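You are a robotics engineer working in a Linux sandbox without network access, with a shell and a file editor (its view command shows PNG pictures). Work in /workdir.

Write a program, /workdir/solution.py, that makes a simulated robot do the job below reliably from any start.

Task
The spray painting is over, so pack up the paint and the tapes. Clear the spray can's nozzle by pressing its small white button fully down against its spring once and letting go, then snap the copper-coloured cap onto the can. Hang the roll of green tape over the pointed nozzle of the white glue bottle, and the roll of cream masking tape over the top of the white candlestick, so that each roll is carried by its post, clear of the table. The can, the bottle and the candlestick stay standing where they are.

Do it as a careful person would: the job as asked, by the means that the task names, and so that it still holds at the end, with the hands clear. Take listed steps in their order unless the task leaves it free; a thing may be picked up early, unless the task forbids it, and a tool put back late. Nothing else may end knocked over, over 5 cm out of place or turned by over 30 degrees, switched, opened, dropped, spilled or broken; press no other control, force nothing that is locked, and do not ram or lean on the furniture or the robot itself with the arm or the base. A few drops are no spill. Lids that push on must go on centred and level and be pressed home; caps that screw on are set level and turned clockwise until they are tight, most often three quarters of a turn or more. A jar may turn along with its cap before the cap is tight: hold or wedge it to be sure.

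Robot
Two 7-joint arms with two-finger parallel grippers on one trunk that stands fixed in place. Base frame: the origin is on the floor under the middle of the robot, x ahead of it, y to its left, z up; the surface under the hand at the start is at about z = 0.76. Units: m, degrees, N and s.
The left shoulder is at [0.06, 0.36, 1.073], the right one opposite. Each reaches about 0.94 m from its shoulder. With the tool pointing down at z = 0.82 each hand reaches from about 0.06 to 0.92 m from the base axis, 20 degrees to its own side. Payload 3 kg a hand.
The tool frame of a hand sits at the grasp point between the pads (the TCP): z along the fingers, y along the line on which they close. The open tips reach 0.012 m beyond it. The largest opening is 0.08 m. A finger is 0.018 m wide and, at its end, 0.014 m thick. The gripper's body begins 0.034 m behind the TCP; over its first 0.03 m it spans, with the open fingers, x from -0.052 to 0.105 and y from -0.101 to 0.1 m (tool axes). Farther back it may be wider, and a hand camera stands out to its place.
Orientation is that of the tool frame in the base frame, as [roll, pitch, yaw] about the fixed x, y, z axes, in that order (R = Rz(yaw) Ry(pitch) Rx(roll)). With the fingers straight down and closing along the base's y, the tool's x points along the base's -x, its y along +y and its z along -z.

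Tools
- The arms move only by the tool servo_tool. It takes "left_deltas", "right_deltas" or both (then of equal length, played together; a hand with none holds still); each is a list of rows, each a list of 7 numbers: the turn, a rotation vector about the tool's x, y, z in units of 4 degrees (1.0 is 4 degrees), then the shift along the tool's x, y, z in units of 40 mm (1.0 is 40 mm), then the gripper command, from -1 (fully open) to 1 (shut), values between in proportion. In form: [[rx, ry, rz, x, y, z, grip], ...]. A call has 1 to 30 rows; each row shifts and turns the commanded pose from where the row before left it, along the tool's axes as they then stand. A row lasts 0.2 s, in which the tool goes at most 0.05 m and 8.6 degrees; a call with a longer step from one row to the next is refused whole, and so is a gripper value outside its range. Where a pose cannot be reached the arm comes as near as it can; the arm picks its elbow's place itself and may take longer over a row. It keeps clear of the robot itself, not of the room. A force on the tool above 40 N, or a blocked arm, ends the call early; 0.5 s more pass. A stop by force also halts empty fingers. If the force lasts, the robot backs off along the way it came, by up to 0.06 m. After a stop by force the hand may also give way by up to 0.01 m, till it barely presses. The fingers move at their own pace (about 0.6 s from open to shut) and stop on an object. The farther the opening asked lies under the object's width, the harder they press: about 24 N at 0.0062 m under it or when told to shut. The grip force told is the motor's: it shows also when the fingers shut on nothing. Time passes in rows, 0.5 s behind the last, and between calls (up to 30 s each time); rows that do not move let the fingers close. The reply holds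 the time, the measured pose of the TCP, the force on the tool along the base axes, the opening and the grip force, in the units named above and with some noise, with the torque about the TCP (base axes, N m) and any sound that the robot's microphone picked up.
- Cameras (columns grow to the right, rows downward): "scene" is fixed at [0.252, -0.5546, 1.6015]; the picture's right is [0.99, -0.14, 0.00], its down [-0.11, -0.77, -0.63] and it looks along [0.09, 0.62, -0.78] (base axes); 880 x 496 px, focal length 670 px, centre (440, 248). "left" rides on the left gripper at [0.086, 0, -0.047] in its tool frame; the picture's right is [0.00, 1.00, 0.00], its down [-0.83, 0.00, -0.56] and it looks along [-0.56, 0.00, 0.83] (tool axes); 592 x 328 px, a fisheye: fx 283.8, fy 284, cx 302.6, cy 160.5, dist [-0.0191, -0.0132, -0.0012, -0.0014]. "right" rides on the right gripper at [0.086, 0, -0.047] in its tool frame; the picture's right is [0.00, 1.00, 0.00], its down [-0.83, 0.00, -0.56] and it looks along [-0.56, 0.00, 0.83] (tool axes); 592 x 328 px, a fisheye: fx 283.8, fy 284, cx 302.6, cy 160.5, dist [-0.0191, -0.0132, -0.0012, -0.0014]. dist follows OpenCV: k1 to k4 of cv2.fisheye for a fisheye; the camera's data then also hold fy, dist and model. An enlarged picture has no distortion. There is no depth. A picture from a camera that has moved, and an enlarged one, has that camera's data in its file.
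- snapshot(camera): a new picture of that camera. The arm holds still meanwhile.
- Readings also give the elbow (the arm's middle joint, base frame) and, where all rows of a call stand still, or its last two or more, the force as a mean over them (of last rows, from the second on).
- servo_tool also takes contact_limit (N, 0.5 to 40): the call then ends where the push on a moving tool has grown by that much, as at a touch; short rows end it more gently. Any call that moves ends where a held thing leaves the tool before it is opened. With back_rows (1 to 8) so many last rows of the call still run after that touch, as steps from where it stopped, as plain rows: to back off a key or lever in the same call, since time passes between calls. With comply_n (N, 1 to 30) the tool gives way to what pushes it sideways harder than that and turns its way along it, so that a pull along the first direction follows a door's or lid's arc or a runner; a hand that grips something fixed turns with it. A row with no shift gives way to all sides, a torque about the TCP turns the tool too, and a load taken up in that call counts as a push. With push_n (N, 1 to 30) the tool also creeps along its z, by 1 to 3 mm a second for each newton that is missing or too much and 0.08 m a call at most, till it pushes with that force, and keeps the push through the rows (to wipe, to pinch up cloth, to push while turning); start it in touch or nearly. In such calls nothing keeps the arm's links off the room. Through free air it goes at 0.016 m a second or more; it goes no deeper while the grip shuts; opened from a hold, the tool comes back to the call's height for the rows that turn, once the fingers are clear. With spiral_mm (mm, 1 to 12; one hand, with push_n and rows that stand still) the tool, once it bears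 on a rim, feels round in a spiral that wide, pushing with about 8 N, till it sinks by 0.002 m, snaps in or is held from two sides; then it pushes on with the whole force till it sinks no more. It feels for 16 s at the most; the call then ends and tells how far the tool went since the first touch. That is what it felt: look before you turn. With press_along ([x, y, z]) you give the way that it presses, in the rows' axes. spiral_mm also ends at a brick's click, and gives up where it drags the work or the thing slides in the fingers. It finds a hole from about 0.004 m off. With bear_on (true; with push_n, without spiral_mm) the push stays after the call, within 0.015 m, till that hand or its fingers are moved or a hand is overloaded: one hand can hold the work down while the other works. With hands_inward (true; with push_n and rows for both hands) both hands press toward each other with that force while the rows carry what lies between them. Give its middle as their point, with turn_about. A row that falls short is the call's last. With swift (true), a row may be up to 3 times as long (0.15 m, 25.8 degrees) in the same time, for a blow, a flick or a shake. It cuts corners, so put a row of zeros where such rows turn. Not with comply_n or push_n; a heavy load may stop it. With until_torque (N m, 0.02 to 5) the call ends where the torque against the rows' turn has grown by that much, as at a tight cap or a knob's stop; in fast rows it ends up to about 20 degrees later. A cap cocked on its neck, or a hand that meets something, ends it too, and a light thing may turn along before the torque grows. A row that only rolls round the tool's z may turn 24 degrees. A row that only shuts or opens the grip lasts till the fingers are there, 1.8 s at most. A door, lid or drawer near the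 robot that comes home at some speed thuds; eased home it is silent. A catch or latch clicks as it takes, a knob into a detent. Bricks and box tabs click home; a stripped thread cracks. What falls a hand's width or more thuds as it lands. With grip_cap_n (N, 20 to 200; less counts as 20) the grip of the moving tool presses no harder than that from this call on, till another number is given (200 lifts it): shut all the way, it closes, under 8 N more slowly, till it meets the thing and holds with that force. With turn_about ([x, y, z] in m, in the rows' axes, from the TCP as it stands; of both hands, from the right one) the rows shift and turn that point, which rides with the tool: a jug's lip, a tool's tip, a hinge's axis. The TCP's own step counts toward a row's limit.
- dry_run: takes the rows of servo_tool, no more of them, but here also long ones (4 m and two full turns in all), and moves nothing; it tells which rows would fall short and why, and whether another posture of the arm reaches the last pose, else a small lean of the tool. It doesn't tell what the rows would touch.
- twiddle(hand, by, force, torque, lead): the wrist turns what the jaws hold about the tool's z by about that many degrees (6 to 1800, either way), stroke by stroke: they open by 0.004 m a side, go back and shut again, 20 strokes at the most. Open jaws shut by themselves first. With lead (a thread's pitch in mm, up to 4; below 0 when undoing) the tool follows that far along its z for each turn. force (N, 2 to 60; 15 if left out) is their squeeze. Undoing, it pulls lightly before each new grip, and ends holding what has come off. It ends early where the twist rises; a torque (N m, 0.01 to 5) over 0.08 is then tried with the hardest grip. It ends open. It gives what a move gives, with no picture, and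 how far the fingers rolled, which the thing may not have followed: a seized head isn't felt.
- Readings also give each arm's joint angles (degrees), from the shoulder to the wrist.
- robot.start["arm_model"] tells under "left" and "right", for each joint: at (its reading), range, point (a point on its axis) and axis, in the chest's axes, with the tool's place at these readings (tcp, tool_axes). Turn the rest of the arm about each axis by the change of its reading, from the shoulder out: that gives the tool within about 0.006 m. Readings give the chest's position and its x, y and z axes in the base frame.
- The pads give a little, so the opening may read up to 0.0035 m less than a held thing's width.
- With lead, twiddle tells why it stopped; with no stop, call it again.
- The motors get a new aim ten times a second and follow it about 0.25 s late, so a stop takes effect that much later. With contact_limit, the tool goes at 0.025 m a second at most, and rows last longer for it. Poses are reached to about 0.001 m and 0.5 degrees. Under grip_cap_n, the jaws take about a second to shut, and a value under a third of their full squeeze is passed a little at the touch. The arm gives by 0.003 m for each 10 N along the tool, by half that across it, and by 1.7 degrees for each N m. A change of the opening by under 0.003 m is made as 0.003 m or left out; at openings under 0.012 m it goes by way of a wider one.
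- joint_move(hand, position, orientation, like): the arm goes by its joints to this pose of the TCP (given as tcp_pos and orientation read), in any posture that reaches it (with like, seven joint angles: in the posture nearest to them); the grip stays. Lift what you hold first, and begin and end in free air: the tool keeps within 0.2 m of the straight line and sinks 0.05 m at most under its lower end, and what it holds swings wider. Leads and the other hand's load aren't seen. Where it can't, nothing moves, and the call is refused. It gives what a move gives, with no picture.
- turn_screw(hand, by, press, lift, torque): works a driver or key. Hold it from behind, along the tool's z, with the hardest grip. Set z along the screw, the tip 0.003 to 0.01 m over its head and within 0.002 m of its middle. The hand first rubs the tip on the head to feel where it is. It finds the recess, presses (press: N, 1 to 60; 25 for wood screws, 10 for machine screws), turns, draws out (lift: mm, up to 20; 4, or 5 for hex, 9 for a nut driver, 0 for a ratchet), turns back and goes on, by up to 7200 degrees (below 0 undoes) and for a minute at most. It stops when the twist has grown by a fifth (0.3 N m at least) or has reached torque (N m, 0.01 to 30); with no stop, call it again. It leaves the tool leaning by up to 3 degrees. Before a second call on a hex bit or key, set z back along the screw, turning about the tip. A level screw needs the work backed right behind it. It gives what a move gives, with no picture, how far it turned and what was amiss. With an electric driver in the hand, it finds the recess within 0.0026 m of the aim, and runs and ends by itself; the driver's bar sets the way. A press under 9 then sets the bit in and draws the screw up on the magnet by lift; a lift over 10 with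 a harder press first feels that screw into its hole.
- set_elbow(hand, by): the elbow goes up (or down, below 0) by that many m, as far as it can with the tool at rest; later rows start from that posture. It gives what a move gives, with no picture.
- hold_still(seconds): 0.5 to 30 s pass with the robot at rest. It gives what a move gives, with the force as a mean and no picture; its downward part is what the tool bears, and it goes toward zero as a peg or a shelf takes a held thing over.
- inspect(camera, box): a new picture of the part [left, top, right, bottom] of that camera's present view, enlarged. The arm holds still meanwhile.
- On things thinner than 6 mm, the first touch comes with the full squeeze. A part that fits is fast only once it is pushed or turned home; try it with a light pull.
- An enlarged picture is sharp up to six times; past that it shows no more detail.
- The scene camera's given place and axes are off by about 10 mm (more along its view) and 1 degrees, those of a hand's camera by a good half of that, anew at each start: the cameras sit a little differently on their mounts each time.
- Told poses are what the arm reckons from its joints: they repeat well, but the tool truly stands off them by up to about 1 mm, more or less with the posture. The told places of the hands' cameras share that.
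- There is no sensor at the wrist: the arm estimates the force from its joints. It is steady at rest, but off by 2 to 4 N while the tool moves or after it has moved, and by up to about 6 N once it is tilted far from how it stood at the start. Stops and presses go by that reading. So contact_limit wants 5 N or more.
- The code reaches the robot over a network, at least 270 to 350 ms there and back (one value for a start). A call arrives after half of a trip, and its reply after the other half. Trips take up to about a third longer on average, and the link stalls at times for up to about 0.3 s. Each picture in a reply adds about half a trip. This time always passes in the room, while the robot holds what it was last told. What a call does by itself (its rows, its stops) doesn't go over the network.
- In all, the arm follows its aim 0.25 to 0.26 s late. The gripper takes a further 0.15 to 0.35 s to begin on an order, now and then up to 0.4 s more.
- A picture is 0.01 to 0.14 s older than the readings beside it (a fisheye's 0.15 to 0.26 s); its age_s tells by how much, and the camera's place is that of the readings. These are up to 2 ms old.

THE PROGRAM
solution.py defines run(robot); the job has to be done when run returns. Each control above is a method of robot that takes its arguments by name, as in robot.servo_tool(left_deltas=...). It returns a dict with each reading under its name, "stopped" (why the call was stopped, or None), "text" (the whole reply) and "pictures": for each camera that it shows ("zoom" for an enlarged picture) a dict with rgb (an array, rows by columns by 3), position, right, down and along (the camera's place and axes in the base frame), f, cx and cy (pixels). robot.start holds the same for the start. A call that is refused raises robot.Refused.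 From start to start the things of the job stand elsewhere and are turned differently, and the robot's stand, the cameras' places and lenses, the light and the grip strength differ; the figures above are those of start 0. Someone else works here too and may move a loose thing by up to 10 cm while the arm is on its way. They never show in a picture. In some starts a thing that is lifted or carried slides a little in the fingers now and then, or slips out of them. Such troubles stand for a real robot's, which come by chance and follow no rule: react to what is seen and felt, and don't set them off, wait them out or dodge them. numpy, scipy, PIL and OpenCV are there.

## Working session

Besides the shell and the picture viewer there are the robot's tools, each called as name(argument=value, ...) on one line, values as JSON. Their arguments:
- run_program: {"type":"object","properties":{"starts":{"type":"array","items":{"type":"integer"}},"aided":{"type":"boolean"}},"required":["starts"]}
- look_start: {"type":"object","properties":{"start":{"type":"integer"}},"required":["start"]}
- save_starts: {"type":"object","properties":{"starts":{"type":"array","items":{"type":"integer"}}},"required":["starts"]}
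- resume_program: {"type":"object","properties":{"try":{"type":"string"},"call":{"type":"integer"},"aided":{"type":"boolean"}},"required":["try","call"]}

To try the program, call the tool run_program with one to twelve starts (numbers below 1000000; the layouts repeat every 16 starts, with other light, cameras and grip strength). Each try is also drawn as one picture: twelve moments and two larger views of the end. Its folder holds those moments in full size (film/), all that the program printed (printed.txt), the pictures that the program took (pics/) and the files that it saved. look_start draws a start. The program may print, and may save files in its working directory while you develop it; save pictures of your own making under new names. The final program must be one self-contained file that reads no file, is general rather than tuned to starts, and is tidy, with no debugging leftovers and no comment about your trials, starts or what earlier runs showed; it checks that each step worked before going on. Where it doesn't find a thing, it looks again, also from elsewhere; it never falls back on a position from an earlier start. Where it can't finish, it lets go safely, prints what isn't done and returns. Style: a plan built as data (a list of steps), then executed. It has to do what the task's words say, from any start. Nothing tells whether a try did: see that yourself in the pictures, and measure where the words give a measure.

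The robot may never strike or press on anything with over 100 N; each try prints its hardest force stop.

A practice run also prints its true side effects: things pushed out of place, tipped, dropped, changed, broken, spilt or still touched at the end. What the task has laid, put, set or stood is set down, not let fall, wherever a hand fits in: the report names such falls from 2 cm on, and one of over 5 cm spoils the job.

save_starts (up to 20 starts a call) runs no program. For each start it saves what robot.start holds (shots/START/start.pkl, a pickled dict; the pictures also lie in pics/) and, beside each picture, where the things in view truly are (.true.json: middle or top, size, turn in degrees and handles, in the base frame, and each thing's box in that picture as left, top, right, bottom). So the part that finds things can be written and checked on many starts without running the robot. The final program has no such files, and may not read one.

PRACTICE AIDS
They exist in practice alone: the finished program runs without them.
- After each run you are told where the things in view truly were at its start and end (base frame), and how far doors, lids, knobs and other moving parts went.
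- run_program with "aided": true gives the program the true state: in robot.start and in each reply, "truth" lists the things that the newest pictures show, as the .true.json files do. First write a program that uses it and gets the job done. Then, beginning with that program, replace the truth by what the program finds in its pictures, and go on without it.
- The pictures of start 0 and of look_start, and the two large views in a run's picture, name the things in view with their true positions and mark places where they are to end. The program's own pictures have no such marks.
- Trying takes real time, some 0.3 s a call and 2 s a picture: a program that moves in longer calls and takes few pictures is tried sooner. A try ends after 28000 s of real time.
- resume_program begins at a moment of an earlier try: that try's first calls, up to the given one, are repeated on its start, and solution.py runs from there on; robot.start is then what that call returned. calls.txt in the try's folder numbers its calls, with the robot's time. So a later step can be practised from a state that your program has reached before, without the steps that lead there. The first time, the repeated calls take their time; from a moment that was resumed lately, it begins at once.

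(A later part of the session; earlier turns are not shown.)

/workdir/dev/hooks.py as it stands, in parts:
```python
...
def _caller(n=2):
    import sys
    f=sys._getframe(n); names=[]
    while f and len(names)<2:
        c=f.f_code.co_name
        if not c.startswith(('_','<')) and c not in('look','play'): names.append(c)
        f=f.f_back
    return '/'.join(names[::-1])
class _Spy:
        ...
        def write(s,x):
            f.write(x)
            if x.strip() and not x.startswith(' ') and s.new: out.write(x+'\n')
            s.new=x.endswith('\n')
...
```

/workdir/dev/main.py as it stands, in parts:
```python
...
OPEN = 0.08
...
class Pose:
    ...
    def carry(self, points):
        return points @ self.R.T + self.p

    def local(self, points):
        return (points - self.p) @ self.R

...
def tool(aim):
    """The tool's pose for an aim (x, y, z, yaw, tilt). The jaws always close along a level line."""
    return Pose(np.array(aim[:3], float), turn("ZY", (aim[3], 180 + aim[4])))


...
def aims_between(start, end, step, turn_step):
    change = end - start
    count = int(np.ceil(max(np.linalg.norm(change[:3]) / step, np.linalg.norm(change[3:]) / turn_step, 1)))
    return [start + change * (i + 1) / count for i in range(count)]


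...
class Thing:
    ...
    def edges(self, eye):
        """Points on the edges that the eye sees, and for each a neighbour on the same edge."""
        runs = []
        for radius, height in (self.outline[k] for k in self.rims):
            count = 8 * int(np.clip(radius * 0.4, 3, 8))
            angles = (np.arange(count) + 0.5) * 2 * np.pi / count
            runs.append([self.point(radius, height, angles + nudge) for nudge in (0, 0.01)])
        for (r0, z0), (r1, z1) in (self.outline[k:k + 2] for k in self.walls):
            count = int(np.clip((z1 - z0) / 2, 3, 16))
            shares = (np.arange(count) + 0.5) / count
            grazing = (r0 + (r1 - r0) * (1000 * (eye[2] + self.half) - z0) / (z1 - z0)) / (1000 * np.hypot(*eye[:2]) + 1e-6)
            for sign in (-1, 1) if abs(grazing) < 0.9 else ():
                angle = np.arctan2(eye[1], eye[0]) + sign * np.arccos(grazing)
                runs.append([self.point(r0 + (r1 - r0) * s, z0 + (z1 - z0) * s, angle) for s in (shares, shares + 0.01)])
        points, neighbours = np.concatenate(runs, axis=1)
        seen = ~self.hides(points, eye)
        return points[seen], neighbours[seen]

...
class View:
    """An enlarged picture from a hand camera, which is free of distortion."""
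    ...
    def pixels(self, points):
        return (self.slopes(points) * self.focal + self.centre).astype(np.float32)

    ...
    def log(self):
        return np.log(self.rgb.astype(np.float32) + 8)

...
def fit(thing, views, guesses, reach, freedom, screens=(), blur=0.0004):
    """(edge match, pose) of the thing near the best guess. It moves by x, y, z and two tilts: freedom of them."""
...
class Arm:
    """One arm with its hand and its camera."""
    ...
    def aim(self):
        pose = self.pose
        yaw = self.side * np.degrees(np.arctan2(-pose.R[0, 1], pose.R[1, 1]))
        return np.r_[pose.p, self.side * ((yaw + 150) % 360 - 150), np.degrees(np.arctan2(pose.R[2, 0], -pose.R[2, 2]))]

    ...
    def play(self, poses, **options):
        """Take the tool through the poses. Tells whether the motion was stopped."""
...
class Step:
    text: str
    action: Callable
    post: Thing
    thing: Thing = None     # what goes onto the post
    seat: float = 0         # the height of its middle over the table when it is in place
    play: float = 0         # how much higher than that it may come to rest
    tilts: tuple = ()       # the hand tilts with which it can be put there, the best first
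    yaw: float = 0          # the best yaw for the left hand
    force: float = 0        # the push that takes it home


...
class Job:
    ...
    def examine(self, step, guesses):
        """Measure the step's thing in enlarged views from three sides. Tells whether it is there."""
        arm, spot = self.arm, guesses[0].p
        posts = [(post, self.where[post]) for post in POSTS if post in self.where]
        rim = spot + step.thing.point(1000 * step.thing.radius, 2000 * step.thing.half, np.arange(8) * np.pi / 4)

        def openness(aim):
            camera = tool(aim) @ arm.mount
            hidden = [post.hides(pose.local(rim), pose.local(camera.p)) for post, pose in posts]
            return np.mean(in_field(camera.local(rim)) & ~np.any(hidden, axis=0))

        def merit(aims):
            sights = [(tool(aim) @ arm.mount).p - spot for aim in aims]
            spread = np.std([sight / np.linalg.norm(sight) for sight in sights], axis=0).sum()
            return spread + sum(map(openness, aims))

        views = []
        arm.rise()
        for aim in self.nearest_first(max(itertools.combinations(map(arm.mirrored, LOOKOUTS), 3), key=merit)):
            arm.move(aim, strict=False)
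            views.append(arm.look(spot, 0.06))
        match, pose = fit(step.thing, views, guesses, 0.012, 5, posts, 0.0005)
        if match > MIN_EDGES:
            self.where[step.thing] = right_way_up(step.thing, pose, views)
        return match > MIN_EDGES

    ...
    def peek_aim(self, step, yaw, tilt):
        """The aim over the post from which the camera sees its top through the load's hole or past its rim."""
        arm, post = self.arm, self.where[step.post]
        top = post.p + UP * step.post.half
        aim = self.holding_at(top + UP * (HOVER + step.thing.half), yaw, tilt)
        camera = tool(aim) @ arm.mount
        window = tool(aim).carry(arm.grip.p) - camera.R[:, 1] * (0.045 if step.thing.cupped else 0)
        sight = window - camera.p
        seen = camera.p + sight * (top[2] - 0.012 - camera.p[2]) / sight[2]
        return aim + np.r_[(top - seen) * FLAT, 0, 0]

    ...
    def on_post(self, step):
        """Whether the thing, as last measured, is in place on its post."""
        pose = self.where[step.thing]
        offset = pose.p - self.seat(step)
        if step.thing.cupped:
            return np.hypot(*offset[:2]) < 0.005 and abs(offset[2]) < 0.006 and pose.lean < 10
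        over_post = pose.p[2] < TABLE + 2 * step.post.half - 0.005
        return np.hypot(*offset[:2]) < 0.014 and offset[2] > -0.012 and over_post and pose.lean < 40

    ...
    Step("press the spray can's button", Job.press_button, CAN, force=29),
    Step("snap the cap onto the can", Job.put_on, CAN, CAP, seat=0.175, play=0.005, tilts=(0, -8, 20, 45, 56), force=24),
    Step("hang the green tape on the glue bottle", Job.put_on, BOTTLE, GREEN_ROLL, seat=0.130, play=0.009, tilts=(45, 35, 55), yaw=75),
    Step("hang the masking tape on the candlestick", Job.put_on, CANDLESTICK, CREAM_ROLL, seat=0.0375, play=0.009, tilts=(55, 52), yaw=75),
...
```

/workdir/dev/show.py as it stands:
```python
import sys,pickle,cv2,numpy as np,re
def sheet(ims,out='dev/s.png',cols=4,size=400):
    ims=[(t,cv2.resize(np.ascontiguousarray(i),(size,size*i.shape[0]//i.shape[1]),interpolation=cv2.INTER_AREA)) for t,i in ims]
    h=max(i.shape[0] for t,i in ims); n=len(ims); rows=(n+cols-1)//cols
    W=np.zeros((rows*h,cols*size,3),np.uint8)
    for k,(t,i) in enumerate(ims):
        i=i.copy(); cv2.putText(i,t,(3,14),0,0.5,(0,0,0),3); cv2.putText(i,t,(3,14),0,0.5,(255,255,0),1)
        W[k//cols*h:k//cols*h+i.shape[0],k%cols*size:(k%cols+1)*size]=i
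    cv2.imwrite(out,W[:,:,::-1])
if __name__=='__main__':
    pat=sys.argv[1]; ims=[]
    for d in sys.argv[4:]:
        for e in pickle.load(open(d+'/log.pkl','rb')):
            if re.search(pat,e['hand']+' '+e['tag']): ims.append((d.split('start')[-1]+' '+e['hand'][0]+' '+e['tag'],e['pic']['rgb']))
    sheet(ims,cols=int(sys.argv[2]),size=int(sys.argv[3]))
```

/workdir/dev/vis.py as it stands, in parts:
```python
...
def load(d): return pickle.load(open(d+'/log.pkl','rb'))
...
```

```bash
cd /workdir; cut -c1-190 runs/009_start18/dbg.txt
```

```text
  calibrate [-3.5  0.2  0.2] [-0.37, -0.31, 0.21]
  21 #6 find_post/survey spray can: 0.47 at [486.3 -52.1 850.5] lean 0 err [-0.7  1.9  8.5] tilt 0 (0.6s)
  21 #6 find_post/survey glue bottle: 0.33 at [ 527.4 -185.3  847.5] lean 0 err [-0.6  1.7  0. ] tilt 0 (0.3s)
  21 #6 find_post/survey candlestick: 0.49 at [523.   84.7 813. ] lean 0 err [-1.   0.7  0. ] tilt 0 (0.5s)
  21 #6 find_post/survey copper cap: 0.47 at [349.  -58.3 777. ] lean 0  (0.1s)
  21 #6 find_post/survey green tape: 0.56 at [ 345.1 -275.6  769.5] lean 0 err [-0.9  1.4 -0. ] tilt 0 (0.1s)
  21 #6 find_post/survey masking tape: 0.65 at [411.2 103.8 772. ] lean 0 err [-0.8  1.8  0. ] tilt 0 (0.1s)
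  route press_button/press_top right yaw -0 tilt 0 z 1.020 cost 0.00+0.00 q [  1. -26.  -6. 138.  37.  65.  84.] (0.0s)
   30.9 r press_top/set_opening [0.499, -0.3098, 1.1495] F [1.2, -0.3, 0.1] w 0.0 27.7 
  35 #7 press_top/glance spray can: 0.70 at [485.6 -53.1 850.6] lean 0 err [-1.4  0.9  8.6] tilt 0 (0.1s)
   38.8 r press_top/lower [0.4857, -0.0535, 0.9565] F [0.0, 0.8, 1.1] w 0.0 27.5 
   40.5 r press_top/press [0.4856, -0.0532, 0.9535] F [-0.4, -1.1, 4.6] w 0.0 28.4 
   41.9 r press_top/press [0.4863, -0.0529, 0.952] F [-1.3, -1.2, 12.3] w 0.0 27.9  heard: click
   43.3 r press_top/press [0.4865, -0.0525, 0.9505] F [-2.3, -0.8, 19.0] w 0.0 27.7 
   44.7 r press_top/press [0.4862, -0.0526, 0.9504] F [-4.1, -1.3, 26.0] w 0.0 28.1 
   46.1 r press_top/press [0.486, -0.0527, 0.9503] F [-4.6, -1.7, 30.4] w 0.0 28.4 
   47.5 r press_top/press [0.4865, -0.0522, 0.9536] F [-1.6, -0.4, 6.8] w 0.0 28.3 
   50.3 r press_top/set_opening [0.4863, -0.0519, 1.0164] F [0.5, -0.5, -0.6] w 0.08 0.1 
  50 #7 put_on/find_loose copper cap: 0.48 at [348.8 -58.5 776.6] lean 2 err [-1.2  1.5 -0.4] tilt 0 (0.7s)
  50 #7 put_on/find_loose copper cap: 0.12 at [ 594.2 -322.3  780.5] lean 91 err [ 244.2 -262.3    3.5] tilt 0 (0.7s)
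  60 #10 find_loose/examine copper cap: 0.42 at [348.8 -58.5 777.1] lean 1 err [-1.2  1.5  0.1] tilt 0 (0.6s)
   hollow -4.84 axis [ 0. -0.  1.]
   hollow 0.00 axis [-0.  0. -1.]
  route put_on/pick right yaw -0 tilt 0 z 1.020 cost 0.02+0.00 q [36. 11. 16. 96. 12. 74. 83.] (0.0s)
   62.9 r pick/set_opening [0.4205, 0.1397, 1.1297] F [-0.6, -0.7, -0.3] w 0.0679 0.1 
  66 #11 pick/glance copper cap: 0.45 at [349.1 -59.1 777.1] lean 1 err [-0.9  0.9  0.1] tilt 0 (0.1s)
   70.5 r pick/lower [0.3487, -0.0591, 0.7822] F [0.4, 0.0, 1.9] w 0.0679 0.1 
  70 #12 pick/glance copper cap: 0.42 at [350.  -59.  776.3] lean 1 err [-0.   1.  -0.7] tilt 0 (0.1s)
   73.0 r pick/set_opening [0.3489, -0.0591, 0.7825] F [0.3, 0.5, 1.7] w 0.0421 36.3 
  route deliver/carry_to_post right yaw -0 tilt -0 z 0.983 cost 0.00+0.00 q [ 37.  18.   7. 151. -10.  12.  53.] (0.0s)
  77 #13 deliver/measure_grip copper cap: 0.66 at [509.1 -52.2 977.8] lean 2 err [ 0.1  0.8 -0.2] tilt 1 (0.3s)
  77 #14 deliver/glance spray can: 0.61 at [486.  -53.1 850.6] lean 0 err [-1.   0.9  8.6] tilt 0 (0.1s)
   78.8 r lower_onto_post/move [0.4838, -0.0539, 0.9831] F [-0.5, 0.2, 0.0] w 0.0421 36.2 
   79.8 r lower_onto_post/move [0.4854, -0.0541, 0.9703] F [0.1, 0.3, 1.1] w 0.0421 36.4 
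   81.6 r lower_onto_post/lower [0.4835, -0.054, 0.9527] F [-0.1, 0.6, 1.1] w 0.0421 35.7 
   83.3 r lower_onto_post/lower [0.4843, -0.0535, 0.9437] F [0.2, -0.2, 0.7] w 0.0421 35.9 stopped in row 4 (right hand): the force on the tool changed by as much as 
   84.8 r deliver/press [0.4851, -0.0534, 0.9424] F [-0.8, -1.1, 8.7] w 0.0421 36.4 
   86.2 r deliver/press [0.4848, -0.0536, 0.9412] F [0.3, -2.4, 15.7] w 0.0421 36.0  heard: snap
   87.5 r deliver/press [0.4849, -0.0536, 0.9412] F [-3.2, -4.4, 23.9] w 0.0421 35.9 
   89.0 r deliver/press [0.4849, -0.0536, 0.9412] F [-1.0, -4.1, 25.2] w 0.0421 36.2 
   90.4 r deliver/press [0.4846, -0.0534, 0.9415] F [0.2, 0.7, 1.1] w 0.0421 36.3 
   91.8 r release/set_opening [0.4857, -0.0535, 0.9414] F [0.8, -0.1, 0.7] w 0.0679 0.2 
  102 #17 put_on/examine copper cap: 0.41 at [488.9 -51.4 934.3] lean 2 err [-0.1  3.6 -0.7] tilt 0 (0.5s)
   hollow -2.40 axis [0. 0. 1.]
   hollow 0.00 axis [-0. -0. -1.]
  102 #17 put_on/find_loose green tape: 0.57 at [ 345.  -275.8  769.2] lean 1 err [-1.   1.2 -0.3] tilt 0 (1.3s)
  102 #17 put_on/find_loose green tape: 0.14 at [ 623.5 -497.1  766. ] lean 20 err [ 277.5 -220.1   -3.5] tilt 0 (0.9s)
  115 #20 find_loose/examine green tape: 0.72 at [ 344.9 -276.1  769.8] lean 0 err [-1.1  0.9  0.3] tilt 0 (1.2s)
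  route put_on/pick right yaw -60 tilt 45 z 1.020 cost 0.03+0.00 q [ 31.  27.   1.  66.   8. 112.  18.] (0.0s)
   117.4 r pick/set_opening [0.55, -0.0208, 1.1611] F [-0.5, 0.0, 0.2] w 0.08 0.0 
  122 #21 pick/glance green tape: 0.73 at [ 345.3 -275.1  769.8] lean 0 err [-0.7  1.9  0.3] tilt 0 (0.1s)
   126.1 r pick/lower [0.3477, -0.2789, 0.7778] F [0.0, -0.9, 1.4] w 0.08 0.0 
  126 #22 pick/glance green tape: 0.81 at [ 345.6 -275.   770.7] lean 0 err [-0.4  2.   1.2] tilt 0 (0.1s)
   128.5 r pick/set_opening [0.3478, -0.2789, 0.778] F [0.1, -1.1, 1.2] w 0.0597 35.9 
  route deliver/carry_to_post right yaw -75 tilt 45 z 0.973 cost 0.00+0.00 q [ 16.  18. -15. 153.  56.  54.   8.] (0.0s)
   130.2 r carry_to_post/move [0.3472, -0.2789, 0.8776] F [-0.2, -0.9, -1.4] w 0.0 26.4 stopped in row 4 (right hand): the held thing left the tool; the commanded 
hang the green tape on the glue bottle: the green tape is no longer in the fingers
   131.8 r let_go/set_opening [0.3475, -0.279, 0.8775] F [0.4, -1.0, -1.3] w 0.0796 0.0 
  151 #29 find_post/survey spray can: 0.23 at [488.3 -53.  850.6] lean 0 err [-0.7  2.   8.6] tilt 0 (0.8s)
  151 #29 find_post/survey glue bottle: 0.31 at [ 527.3 -185.3  847.5] lean 0 err [-0.7  1.7  0. ] tilt 0 (0.2s)
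  151 #29 find_post/survey candlestick: 0.49 at [522.9  83.9 813. ] lean 0 err [-1.1 -0.1  0. ] tilt 0 (0.5s)
  151 #29 find_post/survey copper cap: 0.06 at [ 626.5 -312.8  777. ] lean 0 err [ 137.5 -257.8 -158. ] tilt 0 (0.0s)
  151 #29 find_post/survey green tape: 0.55 at [ 344.9 -275.5  769.5] lean 0 err [-1.1  1.5 -0. ] tilt 0 (0.1s)
  151 #29 find_post/survey masking tape: 0.59 at [411.2 103.5 772. ] lean 0 err [-0.8  1.5  0. ] tilt 0 (0.1s)
  151 #29 put_on/find_loose green tape: 0.55 at [ 344.9 -275.5  769.8] lean 1 err [-1.1  1.5  0.3] tilt 0 (1.3s)
  151 #29 put_on/find_loose green tape: 0.18 at [ 644.6 -467.3  784.2] lean 84 err [ 298.6 -190.3   14.7] tilt 0 (0.9s)
  166 #32 find_loose/examine green tape: 0.80 at [ 344.5 -275.7  769.6] lean 0 err [-1.5  1.3  0.1] tilt 0 (1.1s)
  route put_on/pick right yaw -60 tilt 45 z 1.020 cost 0.04+0.00 q [ 23.  27.  12.  66.   4. 112.  21.] (0.1s)
   169.5 r pick/set_opening [0.5496, -0.0199, 1.1591] F [-0.7, -0.5, -0.2] w 0.0796 0.0 
  174 #33 pick/glance green tape: 0.66 at [ 345.5 -275.   769.6] lean 0 err [-0.5  2.   0.1] tilt 0 (0.1s)
   178.1 r pick/lower [0.3487, -0.2783, 0.7784] F [0.4, -0.7, 1.0] w 0.0796 0.0 
  178 #34 pick/glance green tape: 0.05 at [ 343.3 -274.2  767.9] lean 0 err [  9.3 -89.2  -1.6] tilt 0 (0.1s)
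hang the green tape on the glue bottle: the green tape is not between the fingers
   179.6 r let_go/set_opening [0.3488, -0.2784, 0.7783] F [0.9, -0.6, 0.2] w 0.0796 0.1 
  200 #41 find_post/survey spray can: 0.24 at [488.2 -53.  850.6] lean 0 err [-0.8  2.   8.6] tilt 0 (0.7s)
  200 #41 find_post/survey glue bottle: 0.33 at [ 527.2 -185.3  847.5] lean 0 err [-0.8  1.7  0. ] tilt 0 (0.3s)
  200 #41 find_post/survey candlestick: 0.49 at [522.9  84.5 813. ] lean 0 err [-1.1  0.5  0. ] tilt 0 (0.6s)
  200 #41 find_post/survey copper cap: 0.11 at [ 613.6 -304.6  777. ] lean 0 err [ 124.6 -249.6 -158. ] tilt 0 (0.0s)
  200 #41 find_post/survey green tape: 0.55 at [ 332.7 -183.   769.5] lean 0 err [-1.3  2.  -0. ] tilt 0 (0.1s)
  200 #41 find_post/survey masking tape: 0.62 at [411.3 103.8 772. ] lean 0 err [-0.7  1.8  0. ] tilt 0 (0.1s)
  200 #41 put_on/find_loose green tape: 0.55 at [ 332.5 -183.   769.2] lean 1 err [-1.5  2.  -0.3] tilt 0 (1.5s)
  200 #41 put_on/find_loose green tape: 0.18 at [ 599.3 -471.   795.5] lean 85 err [ 265.3 -286.    26. ] tilt 0 (1.0s)
  218 #44 find_loose/examine green tape: 0.79 at [ 332.6 -183.3  769.6] lean 0 err [-1.4  1.7  0.1] tilt 0 (1.1s)
  route put_on/pick right yaw -60 tilt 45 z 1.020 cost 0.04+0.23 q [25. 12. 28. 97.  9. 74. 85.] (0.4s)
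   221.6 r pick/set_opening [0.4195, 0.1386, 1.1291] F [-0.3, -1.1, 0.7] w 0.0796 0.1 
  225 #45 pick/glance green tape: 0.70 at [ 332.8 -182.8  769.6] lean 0 err [-1.2  2.2  0.1] tilt 0 (0.1s)
   229.5 r pick/lower [0.3358, -0.1863, 0.7777] F [-0.2, -0.7, 0.2] w 0.0796 0.1 
  230 #46 pick/glance green tape: 0.77 at [ 333.3 -182.3  770.7] lean 0 err [-0.7  2.7  1.2] tilt 0 (0.1s)
   231.9 r pick/set_opening [0.3357, -0.1863, 0.7777] F [-0.2, -0.5, 0.2] w 0.0597 35.9 
  route deliver/carry_to_post right yaw -75 tilt 45 z 0.973 cost 0.00+0.09 q [ 11.  17.   6. 154.  67.  46.  13.] (0.1s)
  236 #47 deliver/measure_grip green tape: 0.74 at [ 525.2 -176.1  965.4] lean 1 err [0.2 1.9 1.4] tilt 0 (0.4s)
  236 #48 deliver/glance glue bottle: 0.36 at [ 528.1 -187.   838.7] lean 0 err [ 0.1 -0.  -8.8] tilt 0 (0.1s)
   238.1 r lower_onto_post/move [0.5294, -0.1922, 0.9721] F [0.9, 0.2, -0.7] w 0.0597 36.0 
   239.1 r lower_onto_post/move [0.5296, -0.1914, 0.959] F [1.2, -1.1, 0.5] w 0.0597 35.5 
   242.5 r lower_onto_post/lower [0.53, -0.1914, 0.9095] F [0.5, -0.9, 0.0] w 0.0597 35.5 
   244.3 r lower_onto_post/lower [0.5297, -0.1909, 0.8992] F [0.2, -0.2, 0.2] w 0.0597 36.0 stopped in row 5 (right hand): the force on the tool changed by as much as 
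   245.5 r release/set_opening [0.5296, -0.1914, 0.8993] F [0.3, -1.3, -0.5] w 0.08 0.1 
  256 #51 put_on/examine green tape: 0.76 at [ 526.1 -185.2  890.4] lean 3 err [-0.9  0.8  0.4] tilt 3 (0.8s)
  calibrate [0.1 5.6 7.5] [0.3, -0.23, 0.42]
  280 #58 find_post/survey spray can: 0.27 at [489.2 -53.9 850.6] lean 0 err [0.2 1.1 8.6] tilt 0 (0.5s)
  280 #58 find_post/survey glue bottle: 0.42 at [ 528.3 -186.4  847.5] lean 0 err [0.3 0.6 0. ] tilt 0 (0.3s)
  280 #58 find_post/survey candlestick: 0.51 at [523.6  85.2 813. ] lean 0 err [-0.4  1.2  0. ] tilt 0 (0.5s)
  280 #58 find_post/survey copper cap: 0.10 at [ 488.9 -113.9  777. ] lean 0 err [  -0.1  -58.9 -158. ] tilt 0 (0.1s)
  280 #58 find_post/survey green tape: 0.10 at [ 528.  -272.2  769.5] lean 0 err [   1.   -86.2 -120.5] tilt 3 (0.1s)
  280 #58 find_post/survey masking tape: 0.69 at [411.9 102.1 772. ] lean 0 err [-0.1  0.1  0. ] tilt 0 (0.1s)
  280 #58 put_on/find_loose masking tape: 0.70 at [411.9 102.  771.2] lean 1 err [-0.1 -0.  -0.8] tilt 0 (1.2s)
  300 #61 find_loose/examine masking tape: 0.62 at [412.2 101.9 770.4] lean 0 err [ 0.2 -0.1 -1.6] tilt 0 (1.1s)
  route put_on/pick left yaw 120 tilt 56 z 1.020 cost 0.11+0.01 q [48. 11.  2. 96. 14. 75. 82.] (0.2s)
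   302.4 l pick/set_opening [0.4202, -0.1408, 1.129] F [-0.8, 0.2, 1.1] w 0.08 0.1 
  307 #62 pick/glance masking tape: 0.81 at [411.  102.2 770.4] lean 0 err [-1.   0.2 -1.6] tilt 0 (0.1s)
   311.3 l pick/lower [0.4068, 0.1094, 0.7812] F [-0.2, 0.7, 0.3] w 0.08 0.1 
  311 #63 pick/glance masking tape: 0.90 at [411.1 102.1 771. ] lean 0 err [-0.9  0.1 -1. ] tilt 0 (0.1s)
   313.7 l pick/set_opening [0.4067, 0.1094, 0.7813] F [-0.2, 0.6, 0.2] w 0.069 35.3 
  route deliver/carry_to_post left yaw 75 tilt 55 z 0.909 cost 0.00+0.00 q [ 41.  21. -11. 153. 145.  52.   9.] (0.0s)
  317 #64 deliver/measure_grip masking tape: 0.88 at [522.5  85.3 899.3] lean 0 err [-0.5  1.3 -0.7] tilt 1 (0.4s)
  317 #65 deliver/glance candlestick: 0.71 at [523.5  84.6 811.4] lean 0 err [-0.5  0.6 -1.6] tilt 0 (0.1s)
   319.6 l lower_onto_post/move [0.5257, 0.0925, 0.9091] F [-0.8, 3.1, 0.5] w 0.069 35.2 
   320.6 l lower_onto_post/move [0.5263, 0.0921, 0.8946] F [0.7, 3.9, -1.2] w 0.069 36.0 
   325.2 l lower_onto_post/lower [0.526, 0.092, 0.8184] F [0.2, 1.4, -0.6] w 0.069 36.6 
   326.9 l lower_onto_post/lower [0.5256, 0.0919, 0.8068] F [0.9, 3.9, 0.3] w 0.069 35.6 stopped in row 4 (left hand): the force on the tool changed by as much as w
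   328.3 l release/set_opening [0.5256, 0.0919, 0.8068] F [0.5, 4.2, 0.0] w 0.08 0.1 
  341 #68 put_on/examine masking tape: 0.57 at [523.4  83.5 797.2] lean 1 err [-0.6  0.5 -0.3] tilt 1 (0.9s)
All done.
```

```bash
cd /workdir; cat > dev/see.py <<'EOF'
import sys,pickle,re,cv2,numpy as np
sys.path.insert(0,'dev')
import main as M
from show import sheet
TH={t.name:t for t in M.POSTS+M.LOOSE}
def view(e):
    v=M.View(e['pic'],np.zeros(6),False)
    if 'camera' in e: v.camera=M.Pose(*e['camera'])
    return v
def overlay(e,fits=None):
    v=view(e); img=v.rgb.copy()
    for n,p,R,m in e['fits'] if fits is None else fits:
        if m<0.15: continue
        pose=M.Pose(p,R); P,_=TH[n].edges(pose.local(v.camera.p))
        for u in v.pixels(pose.carry(P)):
            if abs(u).max()<2000: cv2.circle(img,tuple(np.round(u*8).astype(int).tolist()),10,(255,0,0) if m>0.25 else (0,0,255),-1,cv2.LINE_AA,3)
    return img
if __name__=='__main__':
    ims=[]
    for d in sys.argv[4:]:
        for e in pickle.load(open(d+'/log.pkl','rb')):
            t=e['tag']+' '+' '.join(sorted({f[0] for f in e['fits']}))
            if re.search(sys.argv[1],t): ims.append((d.split('start')[-1]+' #'+e['tag'].split('/')[0].split()[0]+' '+e['tag'].split('/')[-1]+' '+' '.join('%.2f'%f[3] for f in e['fits'][-2:]),overlay(e)))
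    sheet(ims,cols=int(sys.argv[2]),size=int(sys.argv[3]))
EOF
python3 dev/see.py 'deliver|put_on/examine|press_top' 6 320 runs/009_start18; grep -E "glance (glue|spray|candle)|survey (glue|spray)" runs/009_start16/dbg.txt | cut -c1-150
```

```text
  21 #6 find_post/survey spray can: 0.50 at [442.6 -65.  850.5] lean 0 err [0.6 0.  8.5] tilt 0 (0.6s)
  21 #6 find_post/survey glue bottle: 0.32 at [ 480.6 -273.4  847.5] lean 0 err [ 0.6 -0.4  0. ] tilt 0 (0.2s)
  36 #7 press_top/glance spray can: 0.68 at [441.7 -64.7 851.8] lean 0 err [-0.3  0.3  9.8] tilt 0 (0.1s)
  82 #14 deliver/glance spray can: 0.58 at [442.  -64.5 851.8] lean 0 err [0.  0.5 9.8] tilt 0 (0.1s)
  139 #24 deliver/glance glue bottle: 0.52 at [ 481.2 -273.1  847.9] lean 0 err [ 1.2 -0.1  0.4] tilt 0 (0.1s)
  185 #34 find_post/survey spray can: 0.26 at [439.6 -64.3 851.8] lean 0 err [-0.4  0.7  9.8] tilt 0 (0.6s)
  185 #34 find_post/survey glue bottle: 0.43 at [ 479.1 -273.   847.9] lean 0 err [-0.9 -0.   0.4] tilt 0 (0.1s)
  225 #41 deliver/glance candlestick: 0.68 at [486.7 111.  812.3] lean 0 err [-0.3 -1.  -0.7] tilt 0 (0.1s)
```

View /workdir/dev/s.png

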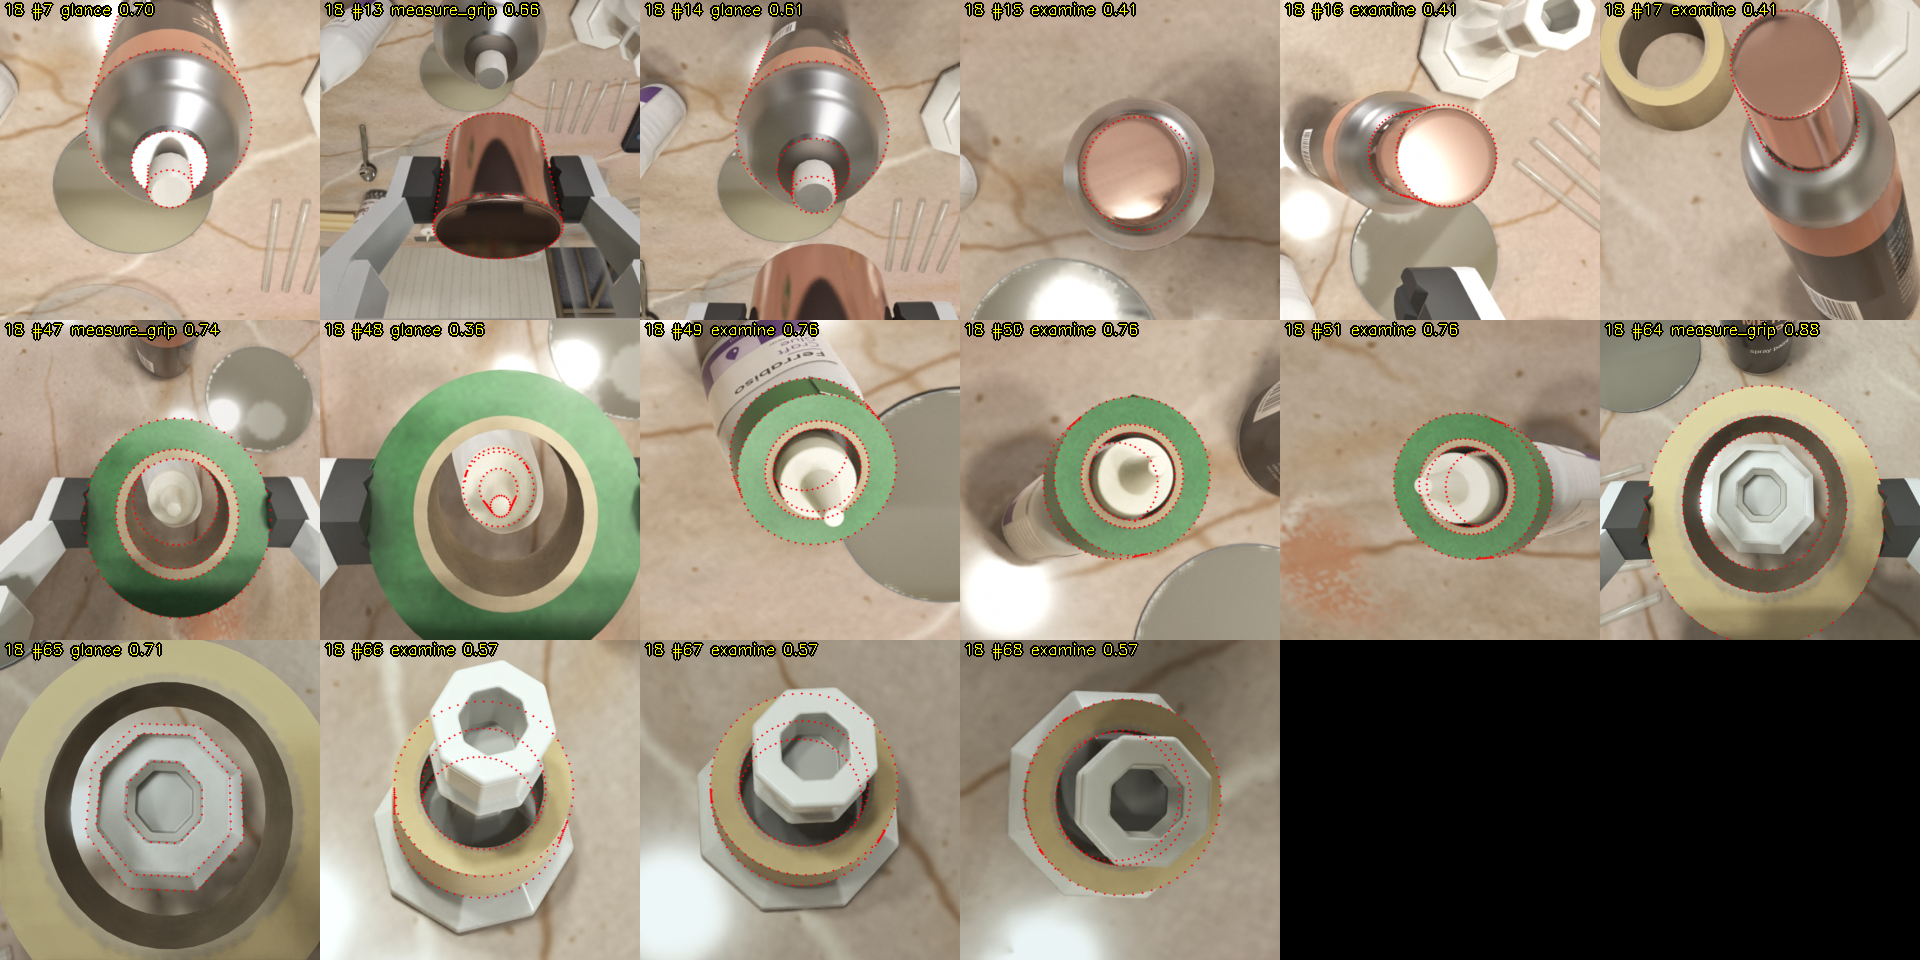

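```bash
cd /workdir; python3 - <<'EOF'
s=open('dev/main.py').read()
def rep(a,b):
    global s
    assert s.count(a)==1,(a,s.count(a)); s=s.replace(a,b)
rep("count = int(np.clip((z1 - z0) / 2, 3, 16))","count = int(np.clip((z1 - z0) / 2, 3, 40))")
rep("camera.R[:, 1] * (0.045 if step.thing.cupped else 0)","camera.R[:, 1] * step.peek")
rep("    force: float = 0        # the push","    peek: float = 0         # how far beside the carried thing's middle the camera looks at the post\n    force: float = 0        # the push")
rep("tilts=(0, -8, 20, 45, 56), force=24)","tilts=(0, -8, 20, 45, 56), peek=0.045, force=24)")
rep("tilts=(45, 35, 55), yaw=75)","tilts=(45, 35, 55), yaw=75, peek=0.056)")
rep("return np.hypot(*offset[:2]) < 0.005 and","return np.hypot(*offset[:2]) < 0.012 and")
rep("match, pose = fit(step.thing, views, guesses, 0.012, 5, posts, 0.0005)","match, pose = fit(step.thing, views, guesses, 0.012, 5, posts, 0.0007)")
open('dev/main.py','w').write(s)
EOF
cat > dev/faults.py <<'EOF'

# ---- harness only: let the load go once per thing somewhere on the carry
_DROPPED=set(); _mv=Arm.move
def _move(self,*route,**k):
    if self.load and self.load.name in FAULTS and self.load not in _DROPPED and _caller().endswith('carry_to_post'):
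        _DROPPED.add(self.load)
        rng=np.random.default_rng(int(abs(self.robot.start['right_tcp_pos'][0])*1e4+len(_DROPPED)+self.lens['f']*10))
        aims=[a for s,e in zip((self.aim,)+route,route) for a in aims_between(s,e,0.03,7)]
        n=int(rng.integers(min(4,len(aims)-1),len(aims)))
        self.play([tool(a) for a in aims[:n]]); print('INJECT drop',self.load.name,'at',np.round(self.aim[:3]*1000))
        self.opening=OPEN; self.play([tool(a) for a in aims[n:n+2]])
    return _mv(self,*route,**k)
Arm.move=_move
_perf=Job.perform
def _perform(self,step):
    if not _perf(self,step): print('FAILED',step.text)
    return True
Job.perform=_perform
EOF
(cat dev/main.py dev/hooks.py; echo "FAULTS=('copper cap','green tape','masking tape')"; cat dev/faults.py) > solution.py
```

```text
(no output)
```

run_program(starts=[17,19,20,21,22,23], aided=true)

```text
start 17: the program ran to its end; ended at 559 s after 294 calls; force stops 0; side effects: none; picture: runs/010_start17/film.png
truly, at the start (base frame, m): spray button middle [0.484, -0.032, 0.934], slid to -0.0 (shut 0.0, open 0.003); copper spray can middle [0.484, -0.032, 0.842], turned 114.0 degrees; insulating tape middle [0.381, -0.085, 0.769], turned -73.0 degrees; glue bottle middle [0.579, -0.164, 0.847], turned -168.0 degrees; masking tape middle [0.304, 0.147, 0.772], turned 19.0 degrees; white candlestick middle [0.52, 0.1, 0.813], turned -90.0 degrees; lid middle [0.91, -0.22, 0.839], turned -90.0 degrees; teaspoon middle [0.77, -0.21, 0.767], turned -10.0 degrees; sponge middle [0.62, -0.41, 0.776]; gem middle [0.683, 0.29, 0.767], turned -126.0 degrees; gem middle [0.682, 0.243, 0.767], turned -83.0 degrees; glaze pot middle [0.78, -0.35, 0.778], turned -90.0 degrees
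truly, at the end (base frame, m): spray button middle [0.483, -0.032, 0.934], slid to -0.0 (shut 0.0, open 0.003); copper spray can middle [0.483, -0.032, 0.842], turned 115.0 degrees; insulating tape middle [0.579, -0.163, 0.89], turned -76.0 degrees; glue bottle middle [0.579, -0.164, 0.847], turned -168.0 degrees; masking tape middle [0.52, 0.099, 0.798], turned 10.0 degrees; white candlestick middle [0.52, 0.1, 0.813], turned -90.0 degrees; cake stand middle [0.614, 0.671, 0.875], turned -90.0 degrees; bead trim middle [0.546, 0.553, 0.772]; sponge middle [0.62, -0.41, 0.776]
truly, parts that move: spray button slides from 0 (shut) to 3 (open) mm: -0 at the start, -0 to 3 on the way, -0 at the end
snap the cap onto the can: the copper cap is no longer in the fingers
snap the cap onto the can: the copper cap has to be taken anew
snap the cap onto the can: the copper cap has to be taken anew
hang the green tape on the glue bottle: the green tape is no longer in the fingers
INJECT drop
hang the masking tape on the candlestick: the masking tape is no longer in the fingers
All done.

start 19: the program ran to its end; ended at 625 s after 336 calls; force stops 0; side effects: spray can/cap is still touched; spray can/cap was dropped, not set down; masking tape was dropped, not set down; picture: runs/010_start19/film.png
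truly, at the start (base frame, m): spray button middle [0.409, 0.042, 0.934], slid to -0.0 (shut 0.0, open 0.003); copper spray can middle [0.409, 0.042, 0.842], turned 162.0 degrees; insulating tape middle [0.311, -0.094, 0.769], turned -149.0 degrees; glue bottle middle [0.547, -0.183, 0.847], turned 16.0 degrees; masking tape middle [0.377, 0.292, 0.772], turned 135.0 degrees; white candlestick middle [0.47, 0.15, 0.813], turned -90.0 degrees; glue stick middle [0.616, 0.235, 0.764], turned -85.0 degrees; gem middle [0.632, 0.293, 0.767], turned -83.0 degrees; glue stick middle [0.621, 0.202, 0.764], turned -95.0 degrees; glue stick middle [0.62, 0.18, 0.764], turned -93.0 degrees; gem middle [0.633, 0.34, 0.767], turned -126.0 degrees; round mirror middle [0.56, 0.02, 0.761], turned -90.0 degrees; glue stick middle [0.617, 0.157, 0.764], turned -91.0 degrees; gem middle [0.676, 0.294, 0.767], turned -85.0 degrees; glue stick middle [0.617, 0.136, 0.764], turned -88.0 degrees; gem middle [0.629, 0.387, 0.767], turned -168.0 degrees
truly, at the end (base frame, m): spray button middle [0.409, 0.042, 0.934], slid to -0.0 (shut 0.0, open 0.003); copper spray can middle [0.409, 0.042, 0.842], turned 162.0 degrees; insulating tape middle [0.547, -0.183, 0.89], turned 164.0 degrees; glue bottle middle [0.547, -0.183, 0.847], turned 16.0 degrees; masking tape middle [0.47, 0.15, 0.798], turned 121.0 degrees; white candlestick middle [0.47, 0.15, 0.813], turned -90.0 degrees; sponge middle [0.57, -0.36, 0.776]; cake stand middle [0.564, 0.721, 0.875], turned -90.0 degrees; bead trim middle [0.496, 0.604, 0.772]; gem middle [0.629, 0.387, 0.767], turned -168.0 degrees; gem middle [0.633, 0.34, 0.767], turned -126.0 degrees
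truly, parts that move: spray button slides from 0 (shut) to 3 (open) mm: -0 at the start, -0 to 3 on the way, -0 at the end
INJECT drop
snap the cap onto the can: the copper cap is no longer in the fingers
snap the cap onto the can: the copper cap is not in sight
snap the cap onto the can: the copper cap is not in sight
snap the cap onto the can: the copper cap is not in sight
snap the cap onto the can: the copper cap is not in sight
snap the cap onto the can: the copper cap is not in sight
snap the cap onto the can: the copper cap is not in sight
snap the cap onto the can: the copper cap is not in sight
FAILED
hang the green tape on the glue bottle: the green tape is no longer in the fingers
INJECT drop
hang the masking tape on the candlestick: the masking tape is no longer in the fingers
hang the masking tape on the candlestick: the masking tape is no longer in the fingers
All done.

start 20: the program ran to its end; ended at 888 s after 454 calls; force stops 8, the hardest at 57 N; side effects: none; picture: runs/010_start20/film.png
truly, at the start (base frame, m): spray button middle [0.544, -0.022, 0.934], slid to -0.0 (shut 0.0, open 0.003); copper spray can middle [0.544, -0.022, 0.842], turned 137.0 degrees; insulating tape middle [0.496, -0.208, 0.769], turned 67.0 degrees; glue bottle middle [0.621, -0.145, 0.847], turned 97.0 degrees; masking tape middle [0.489, 0.231, 0.772], turned 179.0 degrees; white candlestick middle [0.581, 0.099, 0.813], turned -97.0 degrees; gem middle [0.732, 0.243, 0.767], turned -83.0 degrees; gem middle [0.733, 0.29, 0.767], turned -126.0 degrees; glue stick middle [0.716, 0.185, 0.764], turned -85.0 degrees; glue stick middle [0.721, 0.152, 0.764], turned -95.0 degrees; gem middle [0.776, 0.244, 0.767], turned -85.0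 degrees; gem middle [0.729, 0.336, 0.767], turned -168.0 degrees; gem tray middle [0.755, 0.29, 0.766], turned -90.0 degrees; glue stick middle [0.72, 0.129, 0.764], turned -94.0 degrees; gem middle [0.781, 0.288, 0.767], turned -125.0 degrees; glue stick middle [0.718, 0.107, 0.764], turned -91.0 degrees
truly, at the end (base frame, m): spray button middle [0.544, -0.022, 0.934], slid to -0.0 (shut 0.0, open 0.003); copper spray can middle [0.544, -0.022, 0.842], turned 137.0 degrees; insulating tape middle [0.496, -0.208, 0.769], turned 67.0 degrees; glue bottle middle [0.621, -0.145, 0.847], turned 97.0 degrees; masking tape middle [0.581, 0.099, 0.798], turned -179.0 degrees; white candlestick middle [0.581, 0.099, 0.813], turned -97.0 degrees; spray can cap middle [0.4, -0.014, 0.781], turned -30.0 degrees; round mirror middle [0.66, -0.03, 0.761], turned -90.0 degrees; sponge middle [0.67, -0.41, 0.776]; cake stand middle [0.664, 0.671, 0.875], turned -90.0 degrees; bead trim middle [0.596, 0.553, 0.772]
truly, parts that move: spray button slides from 0 (shut) to 3 (open) mm: -0 at the start, -0 to 3 on the way, -0 at the end
snap the cap onto the can: the copper cap is no longer in the fingers
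snap the cap onto the can: the copper cap is no longer where it was seen
snap the cap onto the can: the copper cap is no longer where it was seen
snap the cap onto the can: the copper cap is no longer where it was seen
snap the cap onto the can: the copper cap has to be taken anew
snap the cap onto the can: the copper cap has to be taken anew
snap the cap onto the can: the right arm has no clear way
snap the cap onto the can: the arm was stopped on its way
FAILED
hang the green tape on the glue bottle: the right arm has no clear way
hang the green tape on the glue bottle: the arm was stopped on its way
hang the green tape on the glue bottle: the arm was stopped on its way
hang the green tape on the glue bottle: the arm was stopped on its way
hang the green tape on the glue bottle: the arm was stopped on its way
hang the green tape on the glue bottle: the arm was stopped on its way
hang the green tape on the glue bottle: the arm was stopped on its way
hang the green tape on the glue bottle: the arm was stopped on its way
FAILED
hang the masking tape on the candlestick: the masking tape is no longer in the fingers
All done.

start 21: the program ran to its end; ended at 480 s after 259 calls; force stops 0; side effects: masking tape tipped; insulating tape was dropped, not set down; spray can/cap was dropped, not set down; picture: runs/010_start21/film.png
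truly, at the start (base frame, m): spray button middle [0.432, -0.087, 0.934], slid to -0.0 (shut 0.0, open 0.003); copper spray can middle [0.432, -0.087, 0.842], turned 94.0 degrees; insulating tape middle [0.375, -0.23, 0.769], turned 156.0 degrees; glue bottle middle [0.549, -0.303, 0.847], turned -73.0 degrees; masking tape middle [0.33, 0.15, 0.772], turned -90.0 degrees; white candlestick middle [0.47, 0.1, 0.813], turned -90.0 degrees; sponge middle [0.57, -0.41, 0.776]; glaze pot middle [0.73, -0.35, 0.778], turned -90.0 degrees; lid middle [0.86, -0.22, 0.839], turned -90.0 degrees; teaspoon middle [0.72, -0.21, 0.767], turned -10.0 degrees; bead jar middle [0.86, -0.22, 0.801], turned -90.0 degrees
truly, at the end (base frame, m): spray button middle [0.432, -0.087, 0.934], slid to -0.0 (shut 0.0, open 0.003); copper spray can middle [0.432, -0.087, 0.842], turned 94.0 degrees; insulating tape middle [0.549, -0.303, 0.89], turned -178.0 degrees; glue bottle middle [0.549, -0.303, 0.847], turned -73.0 degrees; masking tape middle [0.47, 0.099, 0.798], turned 159.0 degrees; white candlestick middle [0.471, 0.099, 0.813], turned -90.0 degrees; cake stand middle [0.564, 0.671, 0.875], turned -90.0 degrees; sponge middle [0.57, -0.41, 0.776]; bead trim middle [0.496, 0.553, 0.772]; spray can cap middle [0.432, -0.087, 0.935], turned -90.0 degrees; gem middle [0.629, 0.336, 0.767], turned -168.0 degrees
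truly, parts that move: spray button slides from 0 (shut) to 3 (open) mm: -0 at the start, -0 to 3 on the way, -0 at the end
INJECT drop
snap the cap onto the can: the copper cap is no longer in the fingers
INJECT drop
hang the green tape on the glue bottle: the green tape is no longer in the fingers
hang the green tape on the glue bottle: the green tape is no longer in the fingers
INJECT drop
hang the masking tape on the candlestick: the masking tape is no longer in the fingers
All done.

start 22: the program ran to its end; ended at 811 s after 413 calls; force stops 0; side effects: spray can/cap was dropped, not set down; picture: runs/010_start22/film.png
truly, at the start (base frame, m): spray button middle [0.457, -0.052, 0.934], slid to -0.0 (shut 0.0, open 0.003); copper spray can middle [0.457, -0.052, 0.842], turned -24.0 degrees; insulating tape middle [0.336, -0.105, 0.769], turned 65.0 degrees; glue bottle middle [0.556, -0.096, 0.847], turned -32.0 degrees; masking tape middle [0.347, 0.255, 0.772], turned -61.0 degrees; white candlestick middle [0.546, 0.16, 0.813], turned 103.0 degrees; gem middle [0.682, 0.293, 0.767], turned -83.0 degrees; gem middle [0.683, 0.34, 0.767], turned -126.0 degrees; gem middle [0.679, 0.386, 0.767], turned -168.0 degrees; glue stick middle [0.666, 0.235, 0.764], turned -85.0 degrees; gem tray middle [0.705, 0.34, 0.766], turned -90.0 degrees; gem middle [0.726, 0.294, 0.767], turned -85.0 degrees; gem middle [0.731, 0.338, 0.767], turned -125.0 degrees; glue stick middle [0.671, 0.202, 0.764], turned -95.0 degrees; gem middle [0.727, 0.386, 0.767], turned -168.0 degrees; glue stick middle [0.67, 0.179, 0.764], turned -94.0 degrees
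truly, at the end (base frame, m): spray button middle [0.457, -0.052, 0.934], slid to -0.0 (shut 0.0, open 0.003); copper spray can middle [0.457, -0.052, 0.842], turned -24.0 degrees; insulating tape middle [0.556, -0.096, 0.89], turned 82.0 degrees; glue bottle middle [0.556, -0.096, 0.847], turned -32.0 degrees; masking tape middle [0.546, 0.16, 0.798], turned -61.0 degrees; white candlestick middle [0.546, 0.16, 0.813], turned 103.0 degrees; cake stand middle [0.614, 0.721, 0.875], turned -90.0 degrees; sponge middle [0.62, -0.36, 0.776]; bead trim middle [0.546, 0.603, 0.772]
truly, parts that move: spray button slides from 0 (shut) to 3 (open) mm: -0 at the start, -0 to 3 on the way, -0 at the end
INJECT drop
snap the cap onto the can: the copper cap is no longer in the fingers
snap the cap onto the can: the copper cap has to be taken anew
snap the cap onto the can: the copper cap has to be taken anew
snap the cap onto the can: the copper cap has to be taken anew
snap the cap onto the can: the copper cap has to be taken anew
snap the cap onto the can: the copper cap has to be taken anew
snap the cap onto the can: the copper cap is not in sight
snap the cap onto the can: the copper cap is not in sight
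FAILED
hang the green tape on the glue bottle: the green tape is no longer in the fingers
hang the masking tape on the candlestick: the masking tape is no longer in the fingers
hang the masking tape on the candlestick: the masking tape is no longer in the fingers
All done.

start 23: the program ran to its end; ended at 457 s after 245 calls; force stops 0; side effects: masking tape was dropped, not set down; insulating tape was dropped, not set down; spray can/cap was dropped, not set down; picture: runs/010_start23/film.png
truly, at the start (base frame, m): spray button middle [0.46, -0.159, 0.934], slid to -0.0 (shut 0.0, open 0.003); copper spray can middle [0.46, -0.159, 0.842], turned 129.0 degrees; insulating tape middle [0.28, -0.215, 0.769], turned 81.0 degrees; glue bottle middle [0.528, -0.339, 0.847], turned -87.0 degrees; masking tape middle [0.282, 0.085, 0.772], turned -86.0 degrees; white candlestick middle [0.537, 0.062, 0.813], turned -65.0 degrees; sponge middle [0.62, -0.46, 0.776]
truly, at the end (base frame, m): spray button middle [0.46, -0.159, 0.934], slid to -0.0 (shut 0.0, open 0.003); copper spray can middle [0.46, -0.159, 0.842], turned 129.0 degrees; insulating tape middle [0.528, -0.339, 0.89], turned 28.0 degrees; glue bottle middle [0.528, -0.339, 0.847], turned -87.0 degrees; masking tape middle [0.534, 0.062, 0.798], turned -58.0 degrees; white candlestick middle [0.537, 0.062, 0.813], turned -65.0 degrees; spray can cap middle [0.46, -0.159, 0.935], turned -90.0 degrees; cake stand middle [0.614, 0.621, 0.875], turned -90.0 degrees; bead trim middle [0.546, 0.504, 0.772]; sponge middle [0.62, -0.46, 0.776]
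truly, parts that move: spray button slides from 0 (shut) to 3 (open) mm: -0 at the start, -0 to 3 on the way, -0 at the end
snap the cap onto the can: the right arm has no clear way
INJECT drop
snap the cap onto the can: the copper cap is no longer in the fingers
INJECT drop
hang the green tape on the glue bottle: the green tape is no longer in the fingers
INJECT drop
hang the masking tape on the candlestick: the masking tape is no longer in the fingers
All done.
```

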